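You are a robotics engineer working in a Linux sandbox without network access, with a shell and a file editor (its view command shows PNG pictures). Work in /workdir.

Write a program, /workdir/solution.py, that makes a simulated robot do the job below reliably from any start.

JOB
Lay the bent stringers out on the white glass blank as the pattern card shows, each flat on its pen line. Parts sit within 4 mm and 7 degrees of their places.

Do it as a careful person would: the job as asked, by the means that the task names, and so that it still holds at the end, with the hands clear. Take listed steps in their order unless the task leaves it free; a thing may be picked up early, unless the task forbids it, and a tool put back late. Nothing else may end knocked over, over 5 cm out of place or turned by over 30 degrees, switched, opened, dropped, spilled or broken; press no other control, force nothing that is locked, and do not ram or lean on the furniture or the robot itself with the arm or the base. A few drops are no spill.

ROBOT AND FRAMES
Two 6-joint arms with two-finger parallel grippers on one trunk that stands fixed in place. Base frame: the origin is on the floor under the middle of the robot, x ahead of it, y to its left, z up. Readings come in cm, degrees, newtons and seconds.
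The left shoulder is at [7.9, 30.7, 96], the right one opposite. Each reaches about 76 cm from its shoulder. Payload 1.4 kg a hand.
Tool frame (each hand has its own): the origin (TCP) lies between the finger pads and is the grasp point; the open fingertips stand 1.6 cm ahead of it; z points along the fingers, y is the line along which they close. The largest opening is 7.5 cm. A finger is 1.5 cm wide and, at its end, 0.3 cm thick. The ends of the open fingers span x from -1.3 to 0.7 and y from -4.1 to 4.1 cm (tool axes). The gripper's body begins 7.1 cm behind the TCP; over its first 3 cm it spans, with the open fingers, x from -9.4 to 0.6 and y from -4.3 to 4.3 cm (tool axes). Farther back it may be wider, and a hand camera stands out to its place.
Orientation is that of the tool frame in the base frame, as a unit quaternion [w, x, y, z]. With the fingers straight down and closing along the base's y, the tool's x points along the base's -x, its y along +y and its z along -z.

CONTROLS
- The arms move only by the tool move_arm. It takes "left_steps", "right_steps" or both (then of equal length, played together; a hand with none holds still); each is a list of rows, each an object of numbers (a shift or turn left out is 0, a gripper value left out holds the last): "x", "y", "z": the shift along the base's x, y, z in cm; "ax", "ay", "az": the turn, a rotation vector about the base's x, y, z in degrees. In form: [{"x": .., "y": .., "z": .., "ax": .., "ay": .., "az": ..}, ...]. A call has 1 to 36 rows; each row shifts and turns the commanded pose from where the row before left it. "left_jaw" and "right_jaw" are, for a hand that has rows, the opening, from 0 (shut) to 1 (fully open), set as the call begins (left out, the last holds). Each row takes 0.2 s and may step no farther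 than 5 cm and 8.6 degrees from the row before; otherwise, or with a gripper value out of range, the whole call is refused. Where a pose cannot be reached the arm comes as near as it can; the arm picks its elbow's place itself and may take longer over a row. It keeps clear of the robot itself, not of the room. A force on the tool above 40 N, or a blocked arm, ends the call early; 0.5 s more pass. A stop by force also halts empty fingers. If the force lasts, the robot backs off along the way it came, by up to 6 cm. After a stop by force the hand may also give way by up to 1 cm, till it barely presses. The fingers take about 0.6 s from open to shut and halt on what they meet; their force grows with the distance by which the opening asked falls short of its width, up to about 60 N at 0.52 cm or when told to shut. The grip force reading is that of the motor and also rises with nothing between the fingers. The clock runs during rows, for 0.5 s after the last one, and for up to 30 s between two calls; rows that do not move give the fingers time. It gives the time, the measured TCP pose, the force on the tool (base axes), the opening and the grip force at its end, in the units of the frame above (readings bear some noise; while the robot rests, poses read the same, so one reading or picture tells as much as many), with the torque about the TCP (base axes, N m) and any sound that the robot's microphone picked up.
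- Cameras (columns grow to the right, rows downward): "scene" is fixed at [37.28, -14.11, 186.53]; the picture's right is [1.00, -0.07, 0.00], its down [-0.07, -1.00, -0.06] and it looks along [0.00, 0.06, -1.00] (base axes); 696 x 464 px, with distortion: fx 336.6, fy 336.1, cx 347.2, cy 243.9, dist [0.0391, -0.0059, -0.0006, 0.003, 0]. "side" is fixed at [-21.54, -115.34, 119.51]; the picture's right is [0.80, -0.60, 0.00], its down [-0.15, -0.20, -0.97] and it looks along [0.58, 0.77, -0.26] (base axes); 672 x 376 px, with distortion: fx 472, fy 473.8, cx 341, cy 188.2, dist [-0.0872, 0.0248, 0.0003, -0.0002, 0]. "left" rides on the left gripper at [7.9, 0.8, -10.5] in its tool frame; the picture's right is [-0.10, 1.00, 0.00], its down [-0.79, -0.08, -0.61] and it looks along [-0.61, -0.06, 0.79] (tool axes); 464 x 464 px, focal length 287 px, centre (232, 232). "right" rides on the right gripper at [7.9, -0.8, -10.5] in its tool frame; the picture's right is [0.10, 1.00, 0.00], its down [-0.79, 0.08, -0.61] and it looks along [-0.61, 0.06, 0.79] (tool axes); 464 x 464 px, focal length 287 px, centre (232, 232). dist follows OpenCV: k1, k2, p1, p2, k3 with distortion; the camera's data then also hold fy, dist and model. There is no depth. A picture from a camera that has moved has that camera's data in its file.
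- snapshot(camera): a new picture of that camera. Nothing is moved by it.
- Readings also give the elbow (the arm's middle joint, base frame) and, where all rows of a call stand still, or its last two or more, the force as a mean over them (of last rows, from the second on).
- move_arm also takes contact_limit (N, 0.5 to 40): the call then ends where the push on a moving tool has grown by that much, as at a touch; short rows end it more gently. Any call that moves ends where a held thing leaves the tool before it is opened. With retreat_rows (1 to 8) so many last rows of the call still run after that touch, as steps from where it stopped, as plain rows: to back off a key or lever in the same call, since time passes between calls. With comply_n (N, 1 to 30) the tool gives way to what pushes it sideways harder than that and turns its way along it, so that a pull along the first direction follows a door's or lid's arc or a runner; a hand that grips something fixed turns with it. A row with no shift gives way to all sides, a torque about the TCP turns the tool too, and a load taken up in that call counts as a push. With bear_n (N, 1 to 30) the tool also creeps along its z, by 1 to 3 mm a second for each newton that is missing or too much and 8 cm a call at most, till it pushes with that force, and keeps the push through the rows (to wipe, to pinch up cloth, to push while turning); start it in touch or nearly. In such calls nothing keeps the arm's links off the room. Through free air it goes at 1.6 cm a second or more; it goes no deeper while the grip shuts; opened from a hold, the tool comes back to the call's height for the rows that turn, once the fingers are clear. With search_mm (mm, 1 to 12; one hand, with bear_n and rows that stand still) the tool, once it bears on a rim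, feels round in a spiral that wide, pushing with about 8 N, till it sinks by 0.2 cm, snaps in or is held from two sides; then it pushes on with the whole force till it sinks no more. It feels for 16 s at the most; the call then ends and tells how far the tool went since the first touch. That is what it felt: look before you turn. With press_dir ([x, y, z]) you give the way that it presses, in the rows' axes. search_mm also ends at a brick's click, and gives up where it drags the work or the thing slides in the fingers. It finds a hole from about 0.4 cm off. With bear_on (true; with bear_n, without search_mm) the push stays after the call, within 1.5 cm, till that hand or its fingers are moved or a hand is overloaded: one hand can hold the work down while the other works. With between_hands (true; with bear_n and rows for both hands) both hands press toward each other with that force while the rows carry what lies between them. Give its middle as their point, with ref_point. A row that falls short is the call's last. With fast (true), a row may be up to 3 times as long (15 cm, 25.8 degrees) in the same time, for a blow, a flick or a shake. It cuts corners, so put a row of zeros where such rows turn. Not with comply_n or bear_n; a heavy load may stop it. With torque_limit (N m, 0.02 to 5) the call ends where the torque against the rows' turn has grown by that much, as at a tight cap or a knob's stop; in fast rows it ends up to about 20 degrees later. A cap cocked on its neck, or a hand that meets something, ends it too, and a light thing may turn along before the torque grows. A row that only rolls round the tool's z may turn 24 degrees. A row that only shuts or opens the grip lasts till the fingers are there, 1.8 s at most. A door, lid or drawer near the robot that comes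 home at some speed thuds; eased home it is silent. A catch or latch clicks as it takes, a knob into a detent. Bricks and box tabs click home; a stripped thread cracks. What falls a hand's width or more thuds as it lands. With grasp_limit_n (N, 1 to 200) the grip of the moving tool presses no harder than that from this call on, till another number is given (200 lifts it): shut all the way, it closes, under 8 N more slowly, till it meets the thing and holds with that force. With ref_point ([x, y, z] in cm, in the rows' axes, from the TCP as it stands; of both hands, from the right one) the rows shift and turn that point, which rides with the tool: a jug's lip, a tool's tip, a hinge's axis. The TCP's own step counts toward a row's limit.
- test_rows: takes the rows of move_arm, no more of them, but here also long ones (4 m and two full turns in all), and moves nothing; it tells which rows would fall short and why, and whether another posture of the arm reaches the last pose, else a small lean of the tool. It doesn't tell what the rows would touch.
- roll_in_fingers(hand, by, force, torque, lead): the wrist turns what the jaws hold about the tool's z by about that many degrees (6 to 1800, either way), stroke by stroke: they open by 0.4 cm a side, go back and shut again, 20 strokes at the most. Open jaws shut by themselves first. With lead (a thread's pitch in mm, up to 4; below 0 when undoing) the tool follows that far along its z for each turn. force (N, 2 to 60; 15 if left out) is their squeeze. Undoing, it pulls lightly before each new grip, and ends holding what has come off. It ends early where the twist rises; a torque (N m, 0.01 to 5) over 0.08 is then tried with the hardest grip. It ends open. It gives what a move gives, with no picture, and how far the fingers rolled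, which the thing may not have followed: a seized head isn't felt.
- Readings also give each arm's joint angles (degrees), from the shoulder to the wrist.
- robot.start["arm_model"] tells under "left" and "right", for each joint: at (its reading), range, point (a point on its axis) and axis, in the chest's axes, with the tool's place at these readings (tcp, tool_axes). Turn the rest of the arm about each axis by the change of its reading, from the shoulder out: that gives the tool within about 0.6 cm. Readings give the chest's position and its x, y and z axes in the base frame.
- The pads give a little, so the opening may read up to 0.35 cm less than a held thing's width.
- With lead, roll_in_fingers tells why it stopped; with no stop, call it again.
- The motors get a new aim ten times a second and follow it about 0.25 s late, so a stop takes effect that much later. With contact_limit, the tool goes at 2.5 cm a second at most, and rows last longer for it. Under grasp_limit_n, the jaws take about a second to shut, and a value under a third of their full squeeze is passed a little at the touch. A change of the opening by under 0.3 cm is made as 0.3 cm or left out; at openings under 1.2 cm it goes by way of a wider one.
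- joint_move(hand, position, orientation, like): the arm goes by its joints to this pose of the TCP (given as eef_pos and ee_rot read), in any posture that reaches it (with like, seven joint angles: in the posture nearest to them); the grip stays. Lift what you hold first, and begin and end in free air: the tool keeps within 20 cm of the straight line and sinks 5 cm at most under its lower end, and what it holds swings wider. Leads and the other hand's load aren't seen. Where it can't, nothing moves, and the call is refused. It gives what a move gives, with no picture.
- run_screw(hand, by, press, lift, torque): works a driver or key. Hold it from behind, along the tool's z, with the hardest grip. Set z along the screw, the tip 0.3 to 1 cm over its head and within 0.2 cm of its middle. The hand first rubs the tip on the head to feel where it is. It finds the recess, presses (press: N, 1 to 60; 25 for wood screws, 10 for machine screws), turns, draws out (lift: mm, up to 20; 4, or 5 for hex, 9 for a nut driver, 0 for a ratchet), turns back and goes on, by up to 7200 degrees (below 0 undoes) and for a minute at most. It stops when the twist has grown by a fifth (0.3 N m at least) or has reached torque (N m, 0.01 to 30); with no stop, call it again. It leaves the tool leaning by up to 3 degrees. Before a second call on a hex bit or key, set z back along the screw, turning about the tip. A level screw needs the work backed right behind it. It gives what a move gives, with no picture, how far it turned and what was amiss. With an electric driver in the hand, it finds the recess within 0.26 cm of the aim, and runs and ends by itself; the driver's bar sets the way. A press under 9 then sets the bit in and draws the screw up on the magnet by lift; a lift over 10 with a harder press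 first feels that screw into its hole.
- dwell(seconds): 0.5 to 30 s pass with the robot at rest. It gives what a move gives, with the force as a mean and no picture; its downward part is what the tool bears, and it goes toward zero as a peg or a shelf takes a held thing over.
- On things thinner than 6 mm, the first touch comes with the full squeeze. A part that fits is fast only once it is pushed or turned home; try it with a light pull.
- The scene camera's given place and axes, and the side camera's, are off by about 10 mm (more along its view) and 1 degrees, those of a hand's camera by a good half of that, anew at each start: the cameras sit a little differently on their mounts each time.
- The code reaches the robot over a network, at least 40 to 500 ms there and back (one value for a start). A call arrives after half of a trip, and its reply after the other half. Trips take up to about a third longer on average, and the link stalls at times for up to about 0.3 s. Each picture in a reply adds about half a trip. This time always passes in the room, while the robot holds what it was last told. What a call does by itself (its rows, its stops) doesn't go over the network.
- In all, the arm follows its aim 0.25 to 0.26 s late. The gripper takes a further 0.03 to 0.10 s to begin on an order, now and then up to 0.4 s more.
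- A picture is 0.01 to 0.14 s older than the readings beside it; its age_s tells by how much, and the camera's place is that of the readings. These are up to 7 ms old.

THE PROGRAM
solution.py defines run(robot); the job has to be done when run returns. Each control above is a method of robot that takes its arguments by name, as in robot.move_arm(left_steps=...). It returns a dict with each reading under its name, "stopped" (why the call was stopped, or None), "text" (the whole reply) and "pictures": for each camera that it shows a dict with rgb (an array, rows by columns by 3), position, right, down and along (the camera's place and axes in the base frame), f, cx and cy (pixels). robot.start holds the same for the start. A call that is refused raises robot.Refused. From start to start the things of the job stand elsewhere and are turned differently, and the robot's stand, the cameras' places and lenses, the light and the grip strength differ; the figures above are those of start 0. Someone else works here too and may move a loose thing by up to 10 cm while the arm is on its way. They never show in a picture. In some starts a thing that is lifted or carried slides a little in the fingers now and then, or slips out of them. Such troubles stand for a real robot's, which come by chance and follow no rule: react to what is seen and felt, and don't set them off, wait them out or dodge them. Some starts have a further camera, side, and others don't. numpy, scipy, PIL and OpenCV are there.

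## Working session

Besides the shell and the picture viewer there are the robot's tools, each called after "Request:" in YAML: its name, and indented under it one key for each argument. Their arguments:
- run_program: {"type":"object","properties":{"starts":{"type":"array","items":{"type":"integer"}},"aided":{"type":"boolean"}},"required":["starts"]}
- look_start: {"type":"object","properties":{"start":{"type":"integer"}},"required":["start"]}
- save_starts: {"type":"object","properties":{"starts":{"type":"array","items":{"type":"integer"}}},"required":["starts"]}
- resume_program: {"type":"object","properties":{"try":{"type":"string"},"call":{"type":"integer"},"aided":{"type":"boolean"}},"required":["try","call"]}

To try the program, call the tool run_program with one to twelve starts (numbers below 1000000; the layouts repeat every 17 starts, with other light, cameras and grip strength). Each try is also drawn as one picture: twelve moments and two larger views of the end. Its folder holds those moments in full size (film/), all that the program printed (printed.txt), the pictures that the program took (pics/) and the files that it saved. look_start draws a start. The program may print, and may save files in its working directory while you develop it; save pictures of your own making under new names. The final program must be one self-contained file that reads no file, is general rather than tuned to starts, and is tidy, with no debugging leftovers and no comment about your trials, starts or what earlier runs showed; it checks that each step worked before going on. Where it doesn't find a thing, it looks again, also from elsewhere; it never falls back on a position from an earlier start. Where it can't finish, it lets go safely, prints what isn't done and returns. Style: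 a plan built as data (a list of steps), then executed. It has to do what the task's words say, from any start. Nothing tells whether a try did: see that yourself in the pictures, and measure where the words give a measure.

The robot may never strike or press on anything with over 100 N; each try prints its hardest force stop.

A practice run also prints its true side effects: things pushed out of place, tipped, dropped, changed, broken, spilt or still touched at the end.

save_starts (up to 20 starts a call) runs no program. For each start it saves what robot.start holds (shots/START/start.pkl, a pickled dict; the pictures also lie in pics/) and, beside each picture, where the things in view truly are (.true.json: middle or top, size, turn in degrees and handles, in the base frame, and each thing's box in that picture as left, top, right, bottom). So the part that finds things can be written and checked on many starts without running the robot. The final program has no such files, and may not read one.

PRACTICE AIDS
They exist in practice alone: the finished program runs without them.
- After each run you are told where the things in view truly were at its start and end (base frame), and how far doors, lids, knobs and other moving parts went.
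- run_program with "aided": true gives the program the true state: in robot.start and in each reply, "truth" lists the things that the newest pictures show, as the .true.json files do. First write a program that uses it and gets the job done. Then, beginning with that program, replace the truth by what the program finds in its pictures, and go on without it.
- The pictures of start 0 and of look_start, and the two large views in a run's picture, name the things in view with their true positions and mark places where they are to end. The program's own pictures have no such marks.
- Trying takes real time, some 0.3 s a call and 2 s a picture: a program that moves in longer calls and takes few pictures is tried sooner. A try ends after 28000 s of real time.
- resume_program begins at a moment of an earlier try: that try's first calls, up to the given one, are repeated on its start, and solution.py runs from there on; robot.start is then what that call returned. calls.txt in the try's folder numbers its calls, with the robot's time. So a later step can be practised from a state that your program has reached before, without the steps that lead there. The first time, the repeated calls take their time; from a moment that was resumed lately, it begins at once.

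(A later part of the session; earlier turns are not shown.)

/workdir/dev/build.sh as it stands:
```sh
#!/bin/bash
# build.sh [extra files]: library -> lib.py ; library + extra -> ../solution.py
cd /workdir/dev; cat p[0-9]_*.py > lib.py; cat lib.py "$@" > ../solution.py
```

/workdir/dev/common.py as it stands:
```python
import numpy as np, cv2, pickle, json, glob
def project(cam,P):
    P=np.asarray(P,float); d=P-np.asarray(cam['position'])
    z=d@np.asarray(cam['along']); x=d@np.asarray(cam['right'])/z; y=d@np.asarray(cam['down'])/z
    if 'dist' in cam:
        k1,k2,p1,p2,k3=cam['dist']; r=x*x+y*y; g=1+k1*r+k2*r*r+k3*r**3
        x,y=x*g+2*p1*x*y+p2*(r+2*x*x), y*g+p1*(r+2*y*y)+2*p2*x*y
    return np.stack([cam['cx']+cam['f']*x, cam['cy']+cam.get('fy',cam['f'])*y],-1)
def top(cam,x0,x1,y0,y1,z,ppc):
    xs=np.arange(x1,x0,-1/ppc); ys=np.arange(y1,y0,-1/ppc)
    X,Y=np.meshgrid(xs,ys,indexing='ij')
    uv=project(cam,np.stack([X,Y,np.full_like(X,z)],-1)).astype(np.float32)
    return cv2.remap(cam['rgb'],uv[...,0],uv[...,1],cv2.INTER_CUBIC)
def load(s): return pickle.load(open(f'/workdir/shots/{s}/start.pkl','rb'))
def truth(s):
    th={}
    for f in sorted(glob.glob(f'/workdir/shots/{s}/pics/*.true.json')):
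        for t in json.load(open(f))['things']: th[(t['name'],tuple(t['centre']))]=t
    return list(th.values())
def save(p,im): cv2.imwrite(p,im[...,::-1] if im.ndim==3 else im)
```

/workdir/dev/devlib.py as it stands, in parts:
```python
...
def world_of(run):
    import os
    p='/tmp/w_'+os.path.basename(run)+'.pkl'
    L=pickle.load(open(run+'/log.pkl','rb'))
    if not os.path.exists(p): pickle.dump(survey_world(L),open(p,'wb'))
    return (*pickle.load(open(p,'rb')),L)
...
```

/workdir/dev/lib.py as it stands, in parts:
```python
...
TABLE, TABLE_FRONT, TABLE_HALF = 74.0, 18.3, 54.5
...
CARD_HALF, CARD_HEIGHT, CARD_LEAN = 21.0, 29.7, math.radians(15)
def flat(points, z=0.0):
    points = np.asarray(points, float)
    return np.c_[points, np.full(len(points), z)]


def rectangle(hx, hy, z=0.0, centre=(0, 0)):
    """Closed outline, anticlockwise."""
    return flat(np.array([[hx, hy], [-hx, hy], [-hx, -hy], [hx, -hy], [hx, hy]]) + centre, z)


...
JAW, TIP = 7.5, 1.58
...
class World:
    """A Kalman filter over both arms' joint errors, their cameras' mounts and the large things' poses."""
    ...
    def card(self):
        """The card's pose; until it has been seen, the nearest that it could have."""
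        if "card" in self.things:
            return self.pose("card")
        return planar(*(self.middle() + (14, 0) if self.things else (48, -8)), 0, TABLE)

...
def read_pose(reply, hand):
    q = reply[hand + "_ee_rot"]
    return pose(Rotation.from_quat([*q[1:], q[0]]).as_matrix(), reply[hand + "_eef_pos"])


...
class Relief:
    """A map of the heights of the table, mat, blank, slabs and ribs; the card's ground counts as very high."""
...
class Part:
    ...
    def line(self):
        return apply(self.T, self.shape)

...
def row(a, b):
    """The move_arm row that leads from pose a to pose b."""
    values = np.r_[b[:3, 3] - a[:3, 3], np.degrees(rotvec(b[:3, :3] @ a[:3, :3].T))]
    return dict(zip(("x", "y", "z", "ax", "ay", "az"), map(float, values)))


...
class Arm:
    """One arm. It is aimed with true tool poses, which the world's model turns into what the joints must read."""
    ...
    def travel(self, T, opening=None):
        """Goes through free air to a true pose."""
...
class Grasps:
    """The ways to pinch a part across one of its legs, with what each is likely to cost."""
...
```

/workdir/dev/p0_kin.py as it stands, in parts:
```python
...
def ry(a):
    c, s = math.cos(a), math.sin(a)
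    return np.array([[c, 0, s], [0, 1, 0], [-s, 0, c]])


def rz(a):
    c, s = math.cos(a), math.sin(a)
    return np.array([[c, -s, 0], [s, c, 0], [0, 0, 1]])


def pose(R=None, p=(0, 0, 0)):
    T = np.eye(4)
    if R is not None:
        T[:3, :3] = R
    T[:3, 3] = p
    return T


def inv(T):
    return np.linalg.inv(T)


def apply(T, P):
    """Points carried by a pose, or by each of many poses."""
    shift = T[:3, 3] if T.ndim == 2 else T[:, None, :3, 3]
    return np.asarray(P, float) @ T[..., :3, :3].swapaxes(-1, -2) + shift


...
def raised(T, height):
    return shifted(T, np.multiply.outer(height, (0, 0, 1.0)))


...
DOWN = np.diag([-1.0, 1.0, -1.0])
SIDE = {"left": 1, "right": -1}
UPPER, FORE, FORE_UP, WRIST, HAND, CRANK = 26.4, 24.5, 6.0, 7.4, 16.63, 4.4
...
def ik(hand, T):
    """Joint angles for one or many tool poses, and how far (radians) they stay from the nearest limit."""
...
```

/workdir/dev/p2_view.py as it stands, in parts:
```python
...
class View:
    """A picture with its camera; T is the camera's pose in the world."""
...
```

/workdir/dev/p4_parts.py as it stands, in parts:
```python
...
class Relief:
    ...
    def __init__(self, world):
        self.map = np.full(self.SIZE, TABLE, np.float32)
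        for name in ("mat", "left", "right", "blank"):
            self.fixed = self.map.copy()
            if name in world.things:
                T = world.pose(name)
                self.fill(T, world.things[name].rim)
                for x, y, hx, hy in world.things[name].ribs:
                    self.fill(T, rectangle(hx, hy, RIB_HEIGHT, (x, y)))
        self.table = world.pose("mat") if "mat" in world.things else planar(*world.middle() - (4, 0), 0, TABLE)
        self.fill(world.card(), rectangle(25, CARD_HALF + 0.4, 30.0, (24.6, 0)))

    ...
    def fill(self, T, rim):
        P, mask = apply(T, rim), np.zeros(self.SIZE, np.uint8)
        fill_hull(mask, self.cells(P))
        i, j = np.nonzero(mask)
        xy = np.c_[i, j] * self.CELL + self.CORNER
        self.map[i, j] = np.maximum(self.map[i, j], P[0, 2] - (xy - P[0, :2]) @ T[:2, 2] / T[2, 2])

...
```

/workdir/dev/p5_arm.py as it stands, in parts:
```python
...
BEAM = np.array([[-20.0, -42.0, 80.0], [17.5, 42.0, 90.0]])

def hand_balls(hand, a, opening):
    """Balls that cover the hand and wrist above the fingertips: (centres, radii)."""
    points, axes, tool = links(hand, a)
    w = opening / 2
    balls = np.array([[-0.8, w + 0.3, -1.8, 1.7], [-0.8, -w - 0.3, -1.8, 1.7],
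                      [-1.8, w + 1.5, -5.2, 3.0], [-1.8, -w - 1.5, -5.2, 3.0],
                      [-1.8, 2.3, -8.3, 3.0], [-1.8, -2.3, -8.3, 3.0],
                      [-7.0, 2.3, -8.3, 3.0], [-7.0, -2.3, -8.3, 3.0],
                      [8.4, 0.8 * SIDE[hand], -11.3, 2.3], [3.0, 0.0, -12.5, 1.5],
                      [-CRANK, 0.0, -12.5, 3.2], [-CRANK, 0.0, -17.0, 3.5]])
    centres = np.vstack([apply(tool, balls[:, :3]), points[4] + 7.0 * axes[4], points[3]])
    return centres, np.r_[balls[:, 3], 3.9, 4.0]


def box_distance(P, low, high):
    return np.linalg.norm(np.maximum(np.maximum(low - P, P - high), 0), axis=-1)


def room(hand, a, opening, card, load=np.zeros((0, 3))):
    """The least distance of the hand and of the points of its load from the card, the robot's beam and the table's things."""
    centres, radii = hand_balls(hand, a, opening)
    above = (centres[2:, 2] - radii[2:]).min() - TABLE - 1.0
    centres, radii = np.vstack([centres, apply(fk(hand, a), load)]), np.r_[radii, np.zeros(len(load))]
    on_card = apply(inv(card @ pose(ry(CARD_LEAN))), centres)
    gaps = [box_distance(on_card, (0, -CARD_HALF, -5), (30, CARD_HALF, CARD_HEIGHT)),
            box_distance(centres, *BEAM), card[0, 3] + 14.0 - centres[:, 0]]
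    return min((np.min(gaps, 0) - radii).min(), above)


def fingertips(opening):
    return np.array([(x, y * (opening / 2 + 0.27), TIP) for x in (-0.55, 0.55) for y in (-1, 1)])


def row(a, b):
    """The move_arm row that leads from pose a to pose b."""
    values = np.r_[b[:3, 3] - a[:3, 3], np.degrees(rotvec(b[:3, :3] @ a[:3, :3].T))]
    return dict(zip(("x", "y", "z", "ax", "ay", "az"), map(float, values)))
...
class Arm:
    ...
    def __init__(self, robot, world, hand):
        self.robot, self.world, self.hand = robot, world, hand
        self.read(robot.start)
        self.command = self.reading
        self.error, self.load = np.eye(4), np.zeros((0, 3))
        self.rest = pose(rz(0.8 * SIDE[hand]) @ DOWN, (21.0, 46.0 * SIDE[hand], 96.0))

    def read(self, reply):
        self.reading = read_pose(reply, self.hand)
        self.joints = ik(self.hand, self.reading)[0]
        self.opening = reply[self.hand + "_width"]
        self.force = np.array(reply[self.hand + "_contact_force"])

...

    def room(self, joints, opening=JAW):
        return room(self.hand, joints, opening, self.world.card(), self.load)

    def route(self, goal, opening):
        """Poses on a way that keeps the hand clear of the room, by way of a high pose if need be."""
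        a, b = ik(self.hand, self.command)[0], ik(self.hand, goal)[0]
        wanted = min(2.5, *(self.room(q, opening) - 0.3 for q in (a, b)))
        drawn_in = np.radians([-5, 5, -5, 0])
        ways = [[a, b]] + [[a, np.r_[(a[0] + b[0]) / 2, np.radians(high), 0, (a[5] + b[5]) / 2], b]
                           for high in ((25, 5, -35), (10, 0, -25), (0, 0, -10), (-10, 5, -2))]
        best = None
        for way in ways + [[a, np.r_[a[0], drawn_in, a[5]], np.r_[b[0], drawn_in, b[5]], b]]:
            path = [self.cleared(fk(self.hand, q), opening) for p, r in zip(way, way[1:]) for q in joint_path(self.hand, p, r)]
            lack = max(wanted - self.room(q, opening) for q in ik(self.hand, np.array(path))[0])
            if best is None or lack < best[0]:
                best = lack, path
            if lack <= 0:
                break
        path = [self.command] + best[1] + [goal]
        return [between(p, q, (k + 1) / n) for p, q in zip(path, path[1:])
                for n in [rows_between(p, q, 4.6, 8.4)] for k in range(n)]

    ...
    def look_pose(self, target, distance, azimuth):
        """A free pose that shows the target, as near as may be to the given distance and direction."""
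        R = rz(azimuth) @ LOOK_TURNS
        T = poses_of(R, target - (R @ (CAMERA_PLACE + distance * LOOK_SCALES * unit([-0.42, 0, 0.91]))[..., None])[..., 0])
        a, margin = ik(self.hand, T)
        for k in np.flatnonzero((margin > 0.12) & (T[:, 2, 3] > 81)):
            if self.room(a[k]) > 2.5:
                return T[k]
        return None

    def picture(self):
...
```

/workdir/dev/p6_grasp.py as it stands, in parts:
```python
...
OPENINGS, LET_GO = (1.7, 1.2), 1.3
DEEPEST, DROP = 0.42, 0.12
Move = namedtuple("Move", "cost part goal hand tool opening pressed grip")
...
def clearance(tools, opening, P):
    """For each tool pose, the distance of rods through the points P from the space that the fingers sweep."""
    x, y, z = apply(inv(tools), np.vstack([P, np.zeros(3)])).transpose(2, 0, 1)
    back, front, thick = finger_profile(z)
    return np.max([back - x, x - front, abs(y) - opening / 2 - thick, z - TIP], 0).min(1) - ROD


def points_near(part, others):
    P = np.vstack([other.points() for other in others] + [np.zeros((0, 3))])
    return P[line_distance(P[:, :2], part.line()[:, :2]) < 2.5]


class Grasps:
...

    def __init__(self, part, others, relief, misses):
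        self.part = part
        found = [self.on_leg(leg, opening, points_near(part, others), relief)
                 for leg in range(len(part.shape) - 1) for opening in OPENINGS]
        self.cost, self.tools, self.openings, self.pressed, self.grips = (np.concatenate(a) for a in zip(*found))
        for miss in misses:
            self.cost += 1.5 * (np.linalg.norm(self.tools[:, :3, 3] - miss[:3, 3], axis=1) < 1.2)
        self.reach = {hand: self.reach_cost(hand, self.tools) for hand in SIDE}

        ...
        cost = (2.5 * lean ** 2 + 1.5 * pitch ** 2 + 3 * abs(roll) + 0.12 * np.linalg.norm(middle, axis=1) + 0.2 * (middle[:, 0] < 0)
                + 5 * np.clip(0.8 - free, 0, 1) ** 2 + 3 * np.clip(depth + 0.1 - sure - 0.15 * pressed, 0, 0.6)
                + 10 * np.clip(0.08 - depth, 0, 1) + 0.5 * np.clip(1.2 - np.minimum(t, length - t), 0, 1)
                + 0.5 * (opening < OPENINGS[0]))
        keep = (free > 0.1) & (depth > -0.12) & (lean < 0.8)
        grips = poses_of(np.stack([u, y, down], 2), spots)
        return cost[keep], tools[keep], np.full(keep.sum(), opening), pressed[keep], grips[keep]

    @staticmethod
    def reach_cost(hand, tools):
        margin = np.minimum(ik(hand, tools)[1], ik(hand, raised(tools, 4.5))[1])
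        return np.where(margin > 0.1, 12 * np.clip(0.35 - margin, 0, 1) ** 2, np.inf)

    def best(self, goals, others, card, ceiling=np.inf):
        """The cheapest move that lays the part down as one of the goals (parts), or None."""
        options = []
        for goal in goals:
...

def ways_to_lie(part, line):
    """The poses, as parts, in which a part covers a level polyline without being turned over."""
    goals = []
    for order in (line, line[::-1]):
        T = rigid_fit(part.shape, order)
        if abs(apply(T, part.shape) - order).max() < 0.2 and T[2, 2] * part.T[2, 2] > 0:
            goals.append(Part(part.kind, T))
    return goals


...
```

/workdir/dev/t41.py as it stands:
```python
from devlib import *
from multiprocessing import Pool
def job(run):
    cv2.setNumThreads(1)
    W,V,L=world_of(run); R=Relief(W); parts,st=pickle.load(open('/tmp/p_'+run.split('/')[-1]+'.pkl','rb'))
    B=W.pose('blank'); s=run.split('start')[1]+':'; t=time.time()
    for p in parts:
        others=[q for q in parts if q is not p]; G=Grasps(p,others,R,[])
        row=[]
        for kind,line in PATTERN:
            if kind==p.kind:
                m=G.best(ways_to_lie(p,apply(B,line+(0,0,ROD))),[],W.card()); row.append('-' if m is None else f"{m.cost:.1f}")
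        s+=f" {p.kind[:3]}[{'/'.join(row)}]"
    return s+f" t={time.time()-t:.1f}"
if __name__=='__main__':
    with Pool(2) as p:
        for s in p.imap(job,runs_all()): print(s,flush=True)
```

```bash
cd /workdir/dev && python3 - <<'E'
s=open('p5_arm.py').read()
a=s.index('def hand_balls'); b=s.index('def fingertips')
s=s[:a]+'''def box_distance(P, low, high):
    return np.linalg.norm(np.maximum(np.maximum(low - P, P - high), 0), axis=-1)


def room(hand, tools, opening, card, load=np.zeros((0, 3))):
    """For each tool pose, the least distance of the wrist, the hand and its load from the card, the beam and the table."""
    w = opening / 2
    balls = np.array([[-1.8, w + 1.5, -5.2, 3.0], [-1.8, -w - 1.5, -5.2, 3.0], [-1.8, 2.3, -8.3, 3.0], [-1.8, -2.3, -8.3, 3.0],
                      [-7.0, 2.3, -8.3, 3.0], [-7.0, -2.3, -8.3, 3.0], [8.4, 0.8 * SIDE[hand], -11.3, 2.3],
                      [3.0, 0.0, -12.5, 1.5], [-CRANK, 0.0, -12.5, 3.2], [-CRANK, 0.0, -17.0, 3.5],
                      [-0.8, w + 0.3, -1.8, 1.7], [-0.8, -w - 0.3, -1.8, 1.7], *flat(load)])
    a = ik(hand, tools)[0]
    forearm = Rotation.from_euler("ZY", np.c_[a[:, 0], a[:, 1:4].sum(1)]).as_matrix()
    wrist = apply(tools, [(-CRANK, 0, -HAND)]) + np.stack([7.0 * forearm[..., 0], WRIST * forearm[..., 2]], 1)
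    centres, radii = np.concatenate([wrist, apply(tools, balls[:, :3])], 1), np.r_[3.9, 4.0, balls[:, 3]]
    on_card = apply(inv(card @ pose(ry(CARD_LEAN))), centres)
    gaps = np.min([box_distance(on_card, (0, -CARD_HALF, -5), (30, CARD_HALF, CARD_HEIGHT)),
                   box_distance(centres, *BEAM), card[0, 3] + 14.0 - centres[..., 0]], 0)
    return np.minimum((gaps - radii).min(1), (centres[:, :12, 2] - radii[:12]).min(1) - TABLE - 1.0)


'''+s[b:]
s=s.replace('''    def room(self, joints, opening=JAW):
        return room(self.hand, joints, opening, self.world.card(), self.load)
''','''    def room(self, tools, opening=JAW):
        return room(self.hand, np.array(tools), opening, self.world.card(), self.load)
''')
s=s.replace("wanted = min(2.5, *(self.room(q, opening) - 0.3 for q in (a, b)))","wanted = min(2.5, self.room([self.command, goal], opening).min() - 0.3)")
s=s.replace("lack = max(wanted - self.room(q, opening) for q in ik(self.hand, np.array(path))[0])","lack = wanted - self.room(path, opening).min()")
s=s.replace('''        a, margin = ik(self.hand, T)
        for k in np.flatnonzero((margin > 0.12) & (T[:, 2, 3] > 81)):
            if self.room(a[k]) > 2.5:
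                return T[k]
        return None
''','''        return next(iter(T[(ik(self.hand, T)[1] > 0.12) & (T[:, 2, 3] > 81) & (self.room(T) > 2.5)]), None)
''')
open('p5_arm.py','w').write(s)
s=open('p6_grasp.py').read()
s=s.replace('''    def __init__(self, part, others, relief, misses):
        self.part = part
''','''    def __init__(self, part, others, relief, misses):
        self.part, self.card = part, relief.card
''')
a=s.index('    @staticmethod'); b=s.index('def ways_to_lie')
s=s[:a]+'''    def reach_cost(self, hand, tools):
        above = raised(tools, HOVER)
        margin = np.minimum(ik(hand, tools)[1], ik(hand, above)[1])
        cost, near = np.full(len(tools), np.inf), margin > 0.1
        if near.any():
            free = np.min([room(hand, T[near], OPENINGS[0], self.card) for T in (tools, above)], 0)
            cost[near] = np.where(free > 0.6, 12 * np.clip(0.35 - margin[near], 0, 1) ** 2 + 0.5 * np.clip(2.5 - free, 0, 2) ** 2, np.inf)
        return cost

    def best(self, goals, others):
        """The cheapest move that lays the part down as one of the goals (parts), or None."""
        moves = []
        for goal, hand in itertools.product(goals, SIDE):
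            some = np.flatnonzero(np.isfinite(self.reach[hand]))
            if len(some):
                lays = goal.T @ inv(self.part.T) @ self.tools[some]
                cost = (self.cost[some] + self.reach[hand][some] + self.reach_cost(hand, lays)
                        + 2.5 * np.arccos(np.clip(-lays[:, 2, 2], -1, 1)) ** 2 + 6 * lays[:, 2, 1] ** 2)
                cost[(clearance(lays, LET_GO, points_near(goal, others)) < 0.2) | (lays[:, 2, 2] > -0.65)] = np.inf
                k = some[cost.argmin()]
                moves.append(Move(cost.min(), self.part, goal, hand, self.tools[k], self.openings[k], self.pressed[k], self.grips[k]))
        return cheapest(moves)


def cheapest(moves):
    return min((move for move in moves if move and move.cost < np.inf), key=lambda move: move.cost, default=None)


'''+s[b:]
s=s.replace("DEEPEST, DROP = 0.42, 0.12","DEEPEST, DROP, HOVER = 0.42, 0.12, 4.5")
open('p6_grasp.py','w').write(s)
s=open('p4_parts.py').read()
s=s.replace("        self.fill(world.card(), rectangle(25,","        self.card = world.card()\n        self.fill(self.card, rectangle(25,")
open('p4_parts.py','w').write(s)
E
sed -i 's/,\[\],W.card())/,[])/' t41.py; ./build.sh; export OMP_NUM_THREADS=1 OPENBLAS_NUM_THREADS=1; python3 t41.py | grep -E "^(0|2|6|8|11|15):"
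```

```text
0: bla[3.9/1.1/1.9/-] bla[-/-/4.7/8.7] bla[2.8/-/3.6/6.2] bla[2.3/0.8/3.3/1.5] gre[1.1/0.2] gre[0.6/1.2] red[-/4.1/0.9/0.9] blu[3.2/3.0] red[3.1/-/2.6/1.3] ora[1.4/-] ora[2.5/-] red[3.0/1.5/-/1.7] red[4.2/1.5/1.6/1.3] blu[1.3/2.5] t=0.7
2: bla[2.0/2.0/1.6/3.3] bla[-/2.2/2.3/10.8] bla[2.8/1.4/2.1/-] gre[-/0.6] gre[-/1.6] red[4.4/1.6/4.0/2.4] red[-/3.4/2.0/1.2] red[4.2/2.4/0.7/0.9] blu[2.2/3.7] blu[0.9/3.7] ora[1.0/1.0] ora[1.0/1.0] bla[-/2.5/1.0/1.3] t=0.6
6: bla[3.7/2.1/4.0/2.1] bla[9.0/-/4.9/2.6] bla[-/-/3.1/3.2] gre[6.1/-] gre[7.9/2.3] bla[-/-/1.4/1.4] red[1.5/3.9/1.0/3.3] red[0.5/-/1.3/0.6] red[1.6/2.6/4.5/0.4] blu[-/2.8] blu[4.7/1.2] red[-/4.4/2.0/-] ora[1.1/1.3] ora[1.1/1.6] t=0.6
8: bla[2.1/0.4/1.5/1.9] bla[2.6/1.0/2.7/1.0] gre[0.4/0.9] bla[3.5/3.3/3.4/3.4] red[0.6/0.2/3.2/0.3] red[2.4/1.9/4.4/1.9] blu[0.6/0.9] blu[0.7/0.9] ora[0.2/0.9] ora[0.2/0.6] red[2.6/1.4/-/1.5] t=0.5
11: bla[2.4/-/2.5/4.6] bla[-/-/-/-] bla[1.8/1.6/2.0/-] bla[2.2/0.5/0.7/-] bla[2.4/1.0/1.8/4.1] gre[2.1/0.8] gre[1.2/1.4] red[2.8/0.7/4.8/1.3] red[-/5.2/1.5/1.5] red[2.4/0.5/0.5/0.7] blu[3.5/3.0] blu[2.2/2.9] ora[1.4/-] ora[1.4/3.1] red[4.4/1.8/1.7/1.4] t=0.7
15: bla[0.8/0.7/3.9/0.9] bla[2.3/0.7/2.4/2.2] bla[0.5/0.5/3.4/0.7] gre[0.7/4.7] gre[0.5/4.2] bla[-/-/-/-] red[0.2/0.3/3.0/3.4] red[0.4/0.4/-/6.2] red[0.2/0.2/3.8/3.9] red[-/4.8/-/8.6] blu[0.6/1.0] blu[0.7/1.1] ora[1.4/1.0] ora[1.5/2.8] t=0.8
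```

```bash
cd /workdir/dev && python3 - <<'E'
from devlib import *
run='../runs/010_start15'
W,V,L=world_of(run); R=Relief(W); parts,st=pickle.load(open('/tmp/p_'+run.split('/')[-1]+'.pkl','rb'))
print(W.pose('blank')[:3,3],W.pose('left')[:3,3])
for p in parts:
    if p.line()[:,0].min()<24:
        print(p.kind,p.line().round(1).tolist())
        G=Grasps(p,[q for q in parts if q is not p],R,[])
        for h in SIDE:
            m=np.minimum(ik(h,G.tools)[1],ik(h,raised(G.tools,4.5))[1]); f=room(h,G.tools,1.7,W.card()); f2=room(h,raised(G.tools,4.5),1.7,W.card())
            o=np.argsort(-np.minimum(np.minimum(f,f2)/10,m))[:3]
            for k in o: print('  ',h,m[k].round(2),f[k].round(1),f2[k].round(1),G.cost[k].round(1),np.degrees(ik(h,G.tools[k])[0]).round(0),G.tools[k][:3,3],G.tools[k][:3,2])
E
```

```text
[ 28.52 -16.56  74.89] [31.2  14.96 75.  ]
black [[22.6, -24.5, 75.0], [24.3, -17.9, 75.0], [30.9, -19.6, 74.9]]
   left 0.3 3.3 3.5 6.5 [-62.  62. -29. -48. -30. -34.] [ 24.59 -18.38  76.65] [-0.34 -0.43 -0.84]
   left 0.28 3.3 3.4 5.5 [-62.  63. -30. -47. -30. -34.] [ 24.51 -18.71  76.66] [-0.34 -0.43 -0.84]
   left 0.26 3.3 3.3 5.1 [-63.  64. -32. -47. -30. -34.] [ 24.43 -19.03  76.66] [-0.34 -0.43 -0.84]
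   right 0.67 3.3 3.3 6.0 [ 26.  20.  47. -62.  17.  49.] [ 24.42 -19.08  76.7 ] [-0.2   0.23 -0.95]
   right 0.73 3.3 4.4 0.6 [ 16.  33.  30. -53.   5. -31.] [ 29.29 -19.2   76.51] [-0.18  0.05 -0.98]
   right 0.73 3.3 4.4 1.1 [ 16.  33.  30. -53.   5. -31.] [ 29.29 -19.2   76.51] [-0.18  0.05 -0.98]
black [[20.5, 18.4, 75.3], [14.7, 15.0, 74.2], [18.2, 9.2, 74.1]]
   left 0.58 0.0 1.2 5.1 [-18.  38.  37. -44. -15.  52.] [19.53 17.39 76.66] [-0.55 -0.09 -0.83]
   left 0.58 0.0 1.2 5.3 [-18.  38.  37. -44. -15.  52.] [19.53 17.39 76.6 ] [-0.55 -0.09 -0.83]
   left 0.59 -0.3 0.9 4.3 [-19.  38.  37. -45. -15.  52.] [19.24 17.22 76.56] [-0.55 -0.09 -0.83]
   right -0.01 -1.1 -1.1 4.9 [  55.   47.   17.  -64.   34. -118.] [18.37  9.69 75.73] [-0.46  0.33 -0.83]
   right -0.01 -1.1 -1.1 5.0 [  55.   47.   17.  -64.   34. -118.] [18.37  9.69 75.8 ] [-0.46  0.33 -0.83]
   right -0.02 -1.3 -1.0 5.7 [  53.   48.   22.  -75.   43. -119.] [18.33  9.73 75.7 ] [-0.51  0.46 -0.73]
red [[20.7, -59.3, 75.1], [23.5, -56.0, 75.2], [26.9, -58.8, 75.2]]
   left -1.37 -2.1 -0.7 7.1 [ -83.   93.  -76.  -57.   17. -138.] [ 24.11 -55.9   76.71] [ 0.37 -0.57 -0.74]
   left -1.37 -2.2 -0.8 7.4 [ -83.   93.  -76.  -57.   17. -138.] [ 24.11 -55.9   76.64] [ 0.37 -0.57 -0.74]
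   left -1.39 -2.1 -0.6 6.5 [ -83.   93.  -76.  -57.   17. -138.] [ 24.34 -56.09  76.71] [ 0.37 -0.57 -0.74]
   right 0.79 4.1 8.6 1.4 [-57.  26.  35. -67. -18. -72.] [ 22.32 -57.4   76.64] [-0.21 -0.25 -0.94]
   right 0.85 4.1 8.6 1.3 [-60.  27.  34. -67. -18. -69.] [ 21.16 -58.77  76.64] [-0.21 -0.25 -0.94]
   right 0.82 4.1 8.6 1.0 [-58.  27.  34. -67. -18. -71.] [ 21.74 -58.08  76.64] [-0.21 -0.25 -0.94]
red [[23.2, -37.4, 74.2], [18.8, -36.9, 74.3], [18.3, -41.3, 74.2]]
   left -0.28 -3.0 -3.0 5.8 [-77.  89. -76. -51. -12. -15.] [ 18.8  -37.04  75.51] [-0.07 -0.63 -0.77]
   left -0.28 -3.0 -3.0 5.3 [-77.  89. -76. -51. -12. -15.] [ 18.8  -37.04  75.51] [-0.07 -0.63 -0.77]
   left -0.3 -3.0 -3.0 4.4 [-77.  89. -76. -51. -12. -15.] [ 18.77 -37.34  75.51] [-0.07 -0.63 -0.77]
   right 0.53 1.2 3.2 3.6 [-17.  43.  27. -41.  -5.   9.] [ 22.81 -37.38  75.59] [-0.5   0.06 -0.86]
   right 0.53 1.2 3.2 2.6 [-17.  43.  27. -41.  -5.   9.] [ 22.81 -37.38  75.59] [-0.5   0.06 -0.86]
   right 0.54 1.1 3.0 2.5 [-17.  43.  28. -41.  -5.   9.] [ 22.52 -37.35  75.59] [-0.5   0.06 -0.86]
```

```bash
cd /workdir/dev && python3 - <<'E'
from common import *
d=load(15); ims=[]
print(d['pictures'].keys())
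sc=d['pictures']['scene']; im=sc['rgb'].copy()
for z,c in ((90,(255,0,0)),(80,(0,255,0))):
    P=np.array([[0,-42,z],[17.5,-42,z],[17.5,42,z],[0,42,z]]); cv2.polylines(im,[project(sc,P).round().astype(np.int32)],True,c,1)
im=cv2.resize(im[60:400,150:450],None,fx=1.6,fy=1.6,interpolation=cv2.INTER_CUBIC)
d=load(0); sc=d['pictures']['side']; s=sc['rgb'].copy()
for z,c in ((90,(255,0,0)),(80,(0,255,0))):
    P=np.array([[0,-42,z],[17.5,-42,z],[17.5,42,z],[0,42,z]]); cv2.polylines(s,[project(sc,P).round().astype(np.int32)],True,c,1)
s=cv2.resize(s[36:376,100:500],None,fx=1.6,fy=1.6,interpolation=cv2.INTER_CUBIC)
save('/tmp/a.png',np.hstack([im,s]))
E
```

```text
dict_keys(['scene', 'right', 'left', 'side'])
```

View /tmp/a.png

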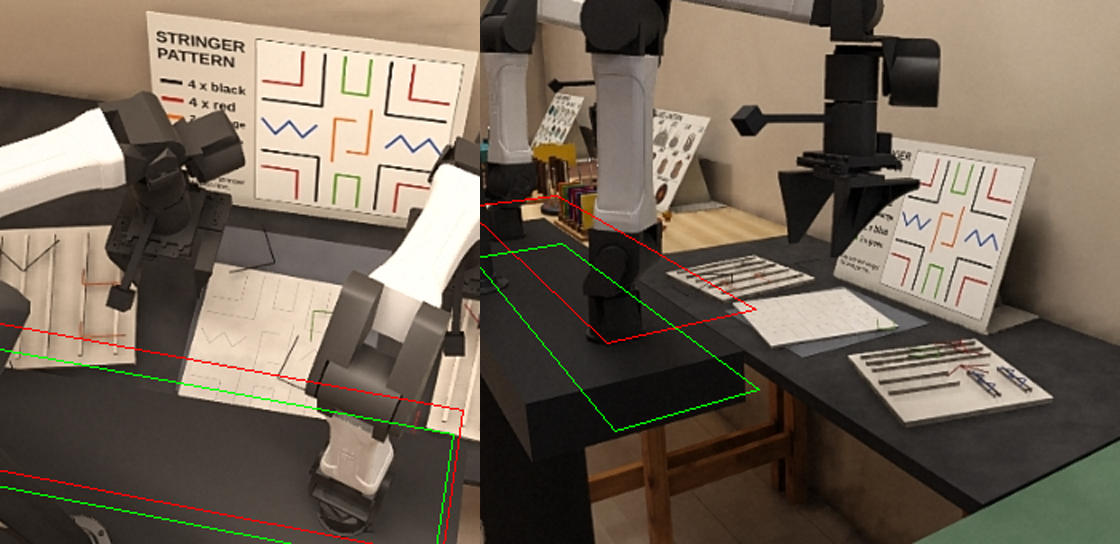

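```bash
cd /workdir/dev && cat > x_beam.py <<'E'
def run(robot):
    mounts={h:inv(read_pose(robot.start,h))@View(robot.start['pictures'][h]).T for h in SIDE}
    W=World(mounts); m=Arm(robot,W,'left')
    m.travel(pose(DOWN,(36,14,88)),opening=1.7)
    first=True
    def ok(T,via):
        nonlocal first
        p=[m.command,via,T]; r=robot.test_rows(left_steps=[row(a,b) for a,b in zip(p,p[1:])])
        return r['text']
    for name,R,z in (('az0',DOWN,76),('az70',rz(1.2)@DOWN,76),('az70 z80',rz(1.2)@DOWN,80),('az70 z86',rz(1.2)@DOWN,86),('az0 p25',ry(.44)@DOWN,76),('az0 p40',ry(.7)@DOWN,76),('az70 r15',ry(.26)@rz(1.2)@DOWN,76),('az70 r30',ry(.52)@rz(1.2)@DOWN,76)):
        good=ok(pose(R,(35,14,z)),pose(R,(36,14,z))); lo,hi=8,35
        for _ in range(6):
            x=(lo+hi)/2; t=ok(pose(R,(x,14,z)),pose(R,(36,14,z)))
            if t[:25]==good[:25]: hi=x
            else: lo=x; bad=t
        if first: print(good[:200]); first=False
        print(name,round(hi,1),room('left',pose(R,(hi,14,z))[None],1.7,W.card()).round(1),bad[:160].replace('\n',' '))
E
./build.sh x_beam.py
```

```text
(no output)
```

Request:
run_program:
  starts: [0]

```text
start 0: the program ran to its end; ended at 12 s after 57 calls; force stops 0; side effects: none; picture: runs/016_start0/film.png
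truly, at the start (base frame, cm): white glass blank middle [46.6, -11.2, 74.5], turned 168.0 degrees; long corner stringer middle [40.3, 14.1, 75.8], turned 152.0 degrees; long corner stringer middle [36.9, 15.8, 75.3], turned 2.0 degrees; long corner stringer middle [65.5, 16.4, 74.1], turned -91.0 degrees; long corner stringer middle [54.9, 21.6, 75.8], turned -40.0 degrees; hook stringer middle [41.8, 8.9, 75.8], turned -85.0 degrees; hook stringer middle [49.7, 9.5, 75.8], turned -85.0 degrees; short corner stringer middle [53.4, -39.0, 75.9], turned 149.0 degrees; short corner stringer middle [50.1, -46.2, 75.1], turned -160.0 degrees; short corner stringer middle [52.3, -46.4, 75.6], turned -117.0 degrees; short corner stringer middle [56.8, -40.2, 75.8], turned -62.0 degrees; square loop stringer middle [53.8, -22.9, 74.9], turned 54.0 degrees; square loop stringer middle [49.1, -37.6, 75.8], turned 134.0 degrees; zigzag stringer middle [49.4, -50.0, 75.8], turned -107.0 degrees; zigzag stringer middle [53.9, -51.4, 75.8], turned -107.0 degrees; matchbox middle [43.0, 55.0, 74.9], turned -20.0 degrees
truly, at the end (base frame, cm): white glass blank middle [46.6, -11.2, 74.5], turned 168.0 degrees; long corner stringer middle [40.3, 14.1, 75.8], turned 152.0 degrees; long corner stringer middle [36.9, 15.8, 75.3], turned 2.0 degrees; long corner stringer middle [65.5, 16.4, 74.1], turned -91.0 degrees; hook stringer middle [41.8, 8.9, 75.8], turned -85.0 degrees; hook stringer middle [49.7, 9.5, 75.8], turned -85.0 degrees; short corner stringer middle [53.4, -39.0, 75.9], turned 149.0 degrees; short corner stringer middle [50.1, -46.2, 75.1], turned -160.0 degrees; short corner stringer middle [52.3, -46.4, 75.6], turned -117.0 degrees; short corner stringer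 middle [56.8, -40.2, 75.8], turned -62.0 degrees; square loop stringer middle [53.8, -22.9, 74.9], turned 54.0 degrees; square loop stringer middle [49.1, -37.6, 75.8], turned 134.0 degrees; zigzag stringer middle [49.4, -50.0, 75.8], turned -107.0 degrees; zigzag stringer middle [53.9, -51.4, 75.8], turned -107.0 degrees; ribbed cooling slab middle [47.0, 16.2, 74.8], turned -85.0 degrees; ribbed cooling slab middle [47.5, -44.2, 74.8], turned -107.0 degrees
every row is in reach
az0 17.3 [-2.3] left hand would fall short: row 2 (row 2: the arm would meet the robot's body; short by 0.3 cm and 0.0 degrees; no clear posture reaches the last pose from here
az70 20.2 [-2.3] left hand would fall short: row 2 (row 2: the arm would meet the robot's body; short by 0.6 cm and 0.0 degrees; no clear posture reaches the last pose from here
az70 z80 19.4 [-2.6] left hand would fall short: row 2 (row 2: the arm would meet the robot's body; short by 0.7 cm and 0.0 degrees; no clear posture reaches the last pose from here
az70 z86 17.7 [-1.8] left hand would fall short: row 2 (row 2: the arm would meet the robot's body; short by 0.6 cm and 0.0 degrees; no clear posture reaches the last pose from here
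az0 p25 15.6 [-2.3] left hand would fall short: row 2 (row 2: the arm would meet the robot's body; short by 0.4 cm and 0.0 degrees; no clear posture reaches the last pose from here
az0 p40 8.4 [-3.] left hand would fall short: row 2 (row 2: the arm would meet the robot's body; short by 0.4 cm and 0.0 degrees; no clear posture reaches the last pose from here
az70 r15 18.5 [-2.1] left hand would fall short: row 2 (row 2: the arm would meet the robot's body; short by 0.4 cm and 0.0 degrees; no clear posture reaches the last pose from here
az70 r30 16.9 [-2.4] left hand would fall short: row 2 (row 2: the arm would meet the robot's body; short by 0.6 cm and 0.0 degrees; no clear posture reaches the last pose from here
```

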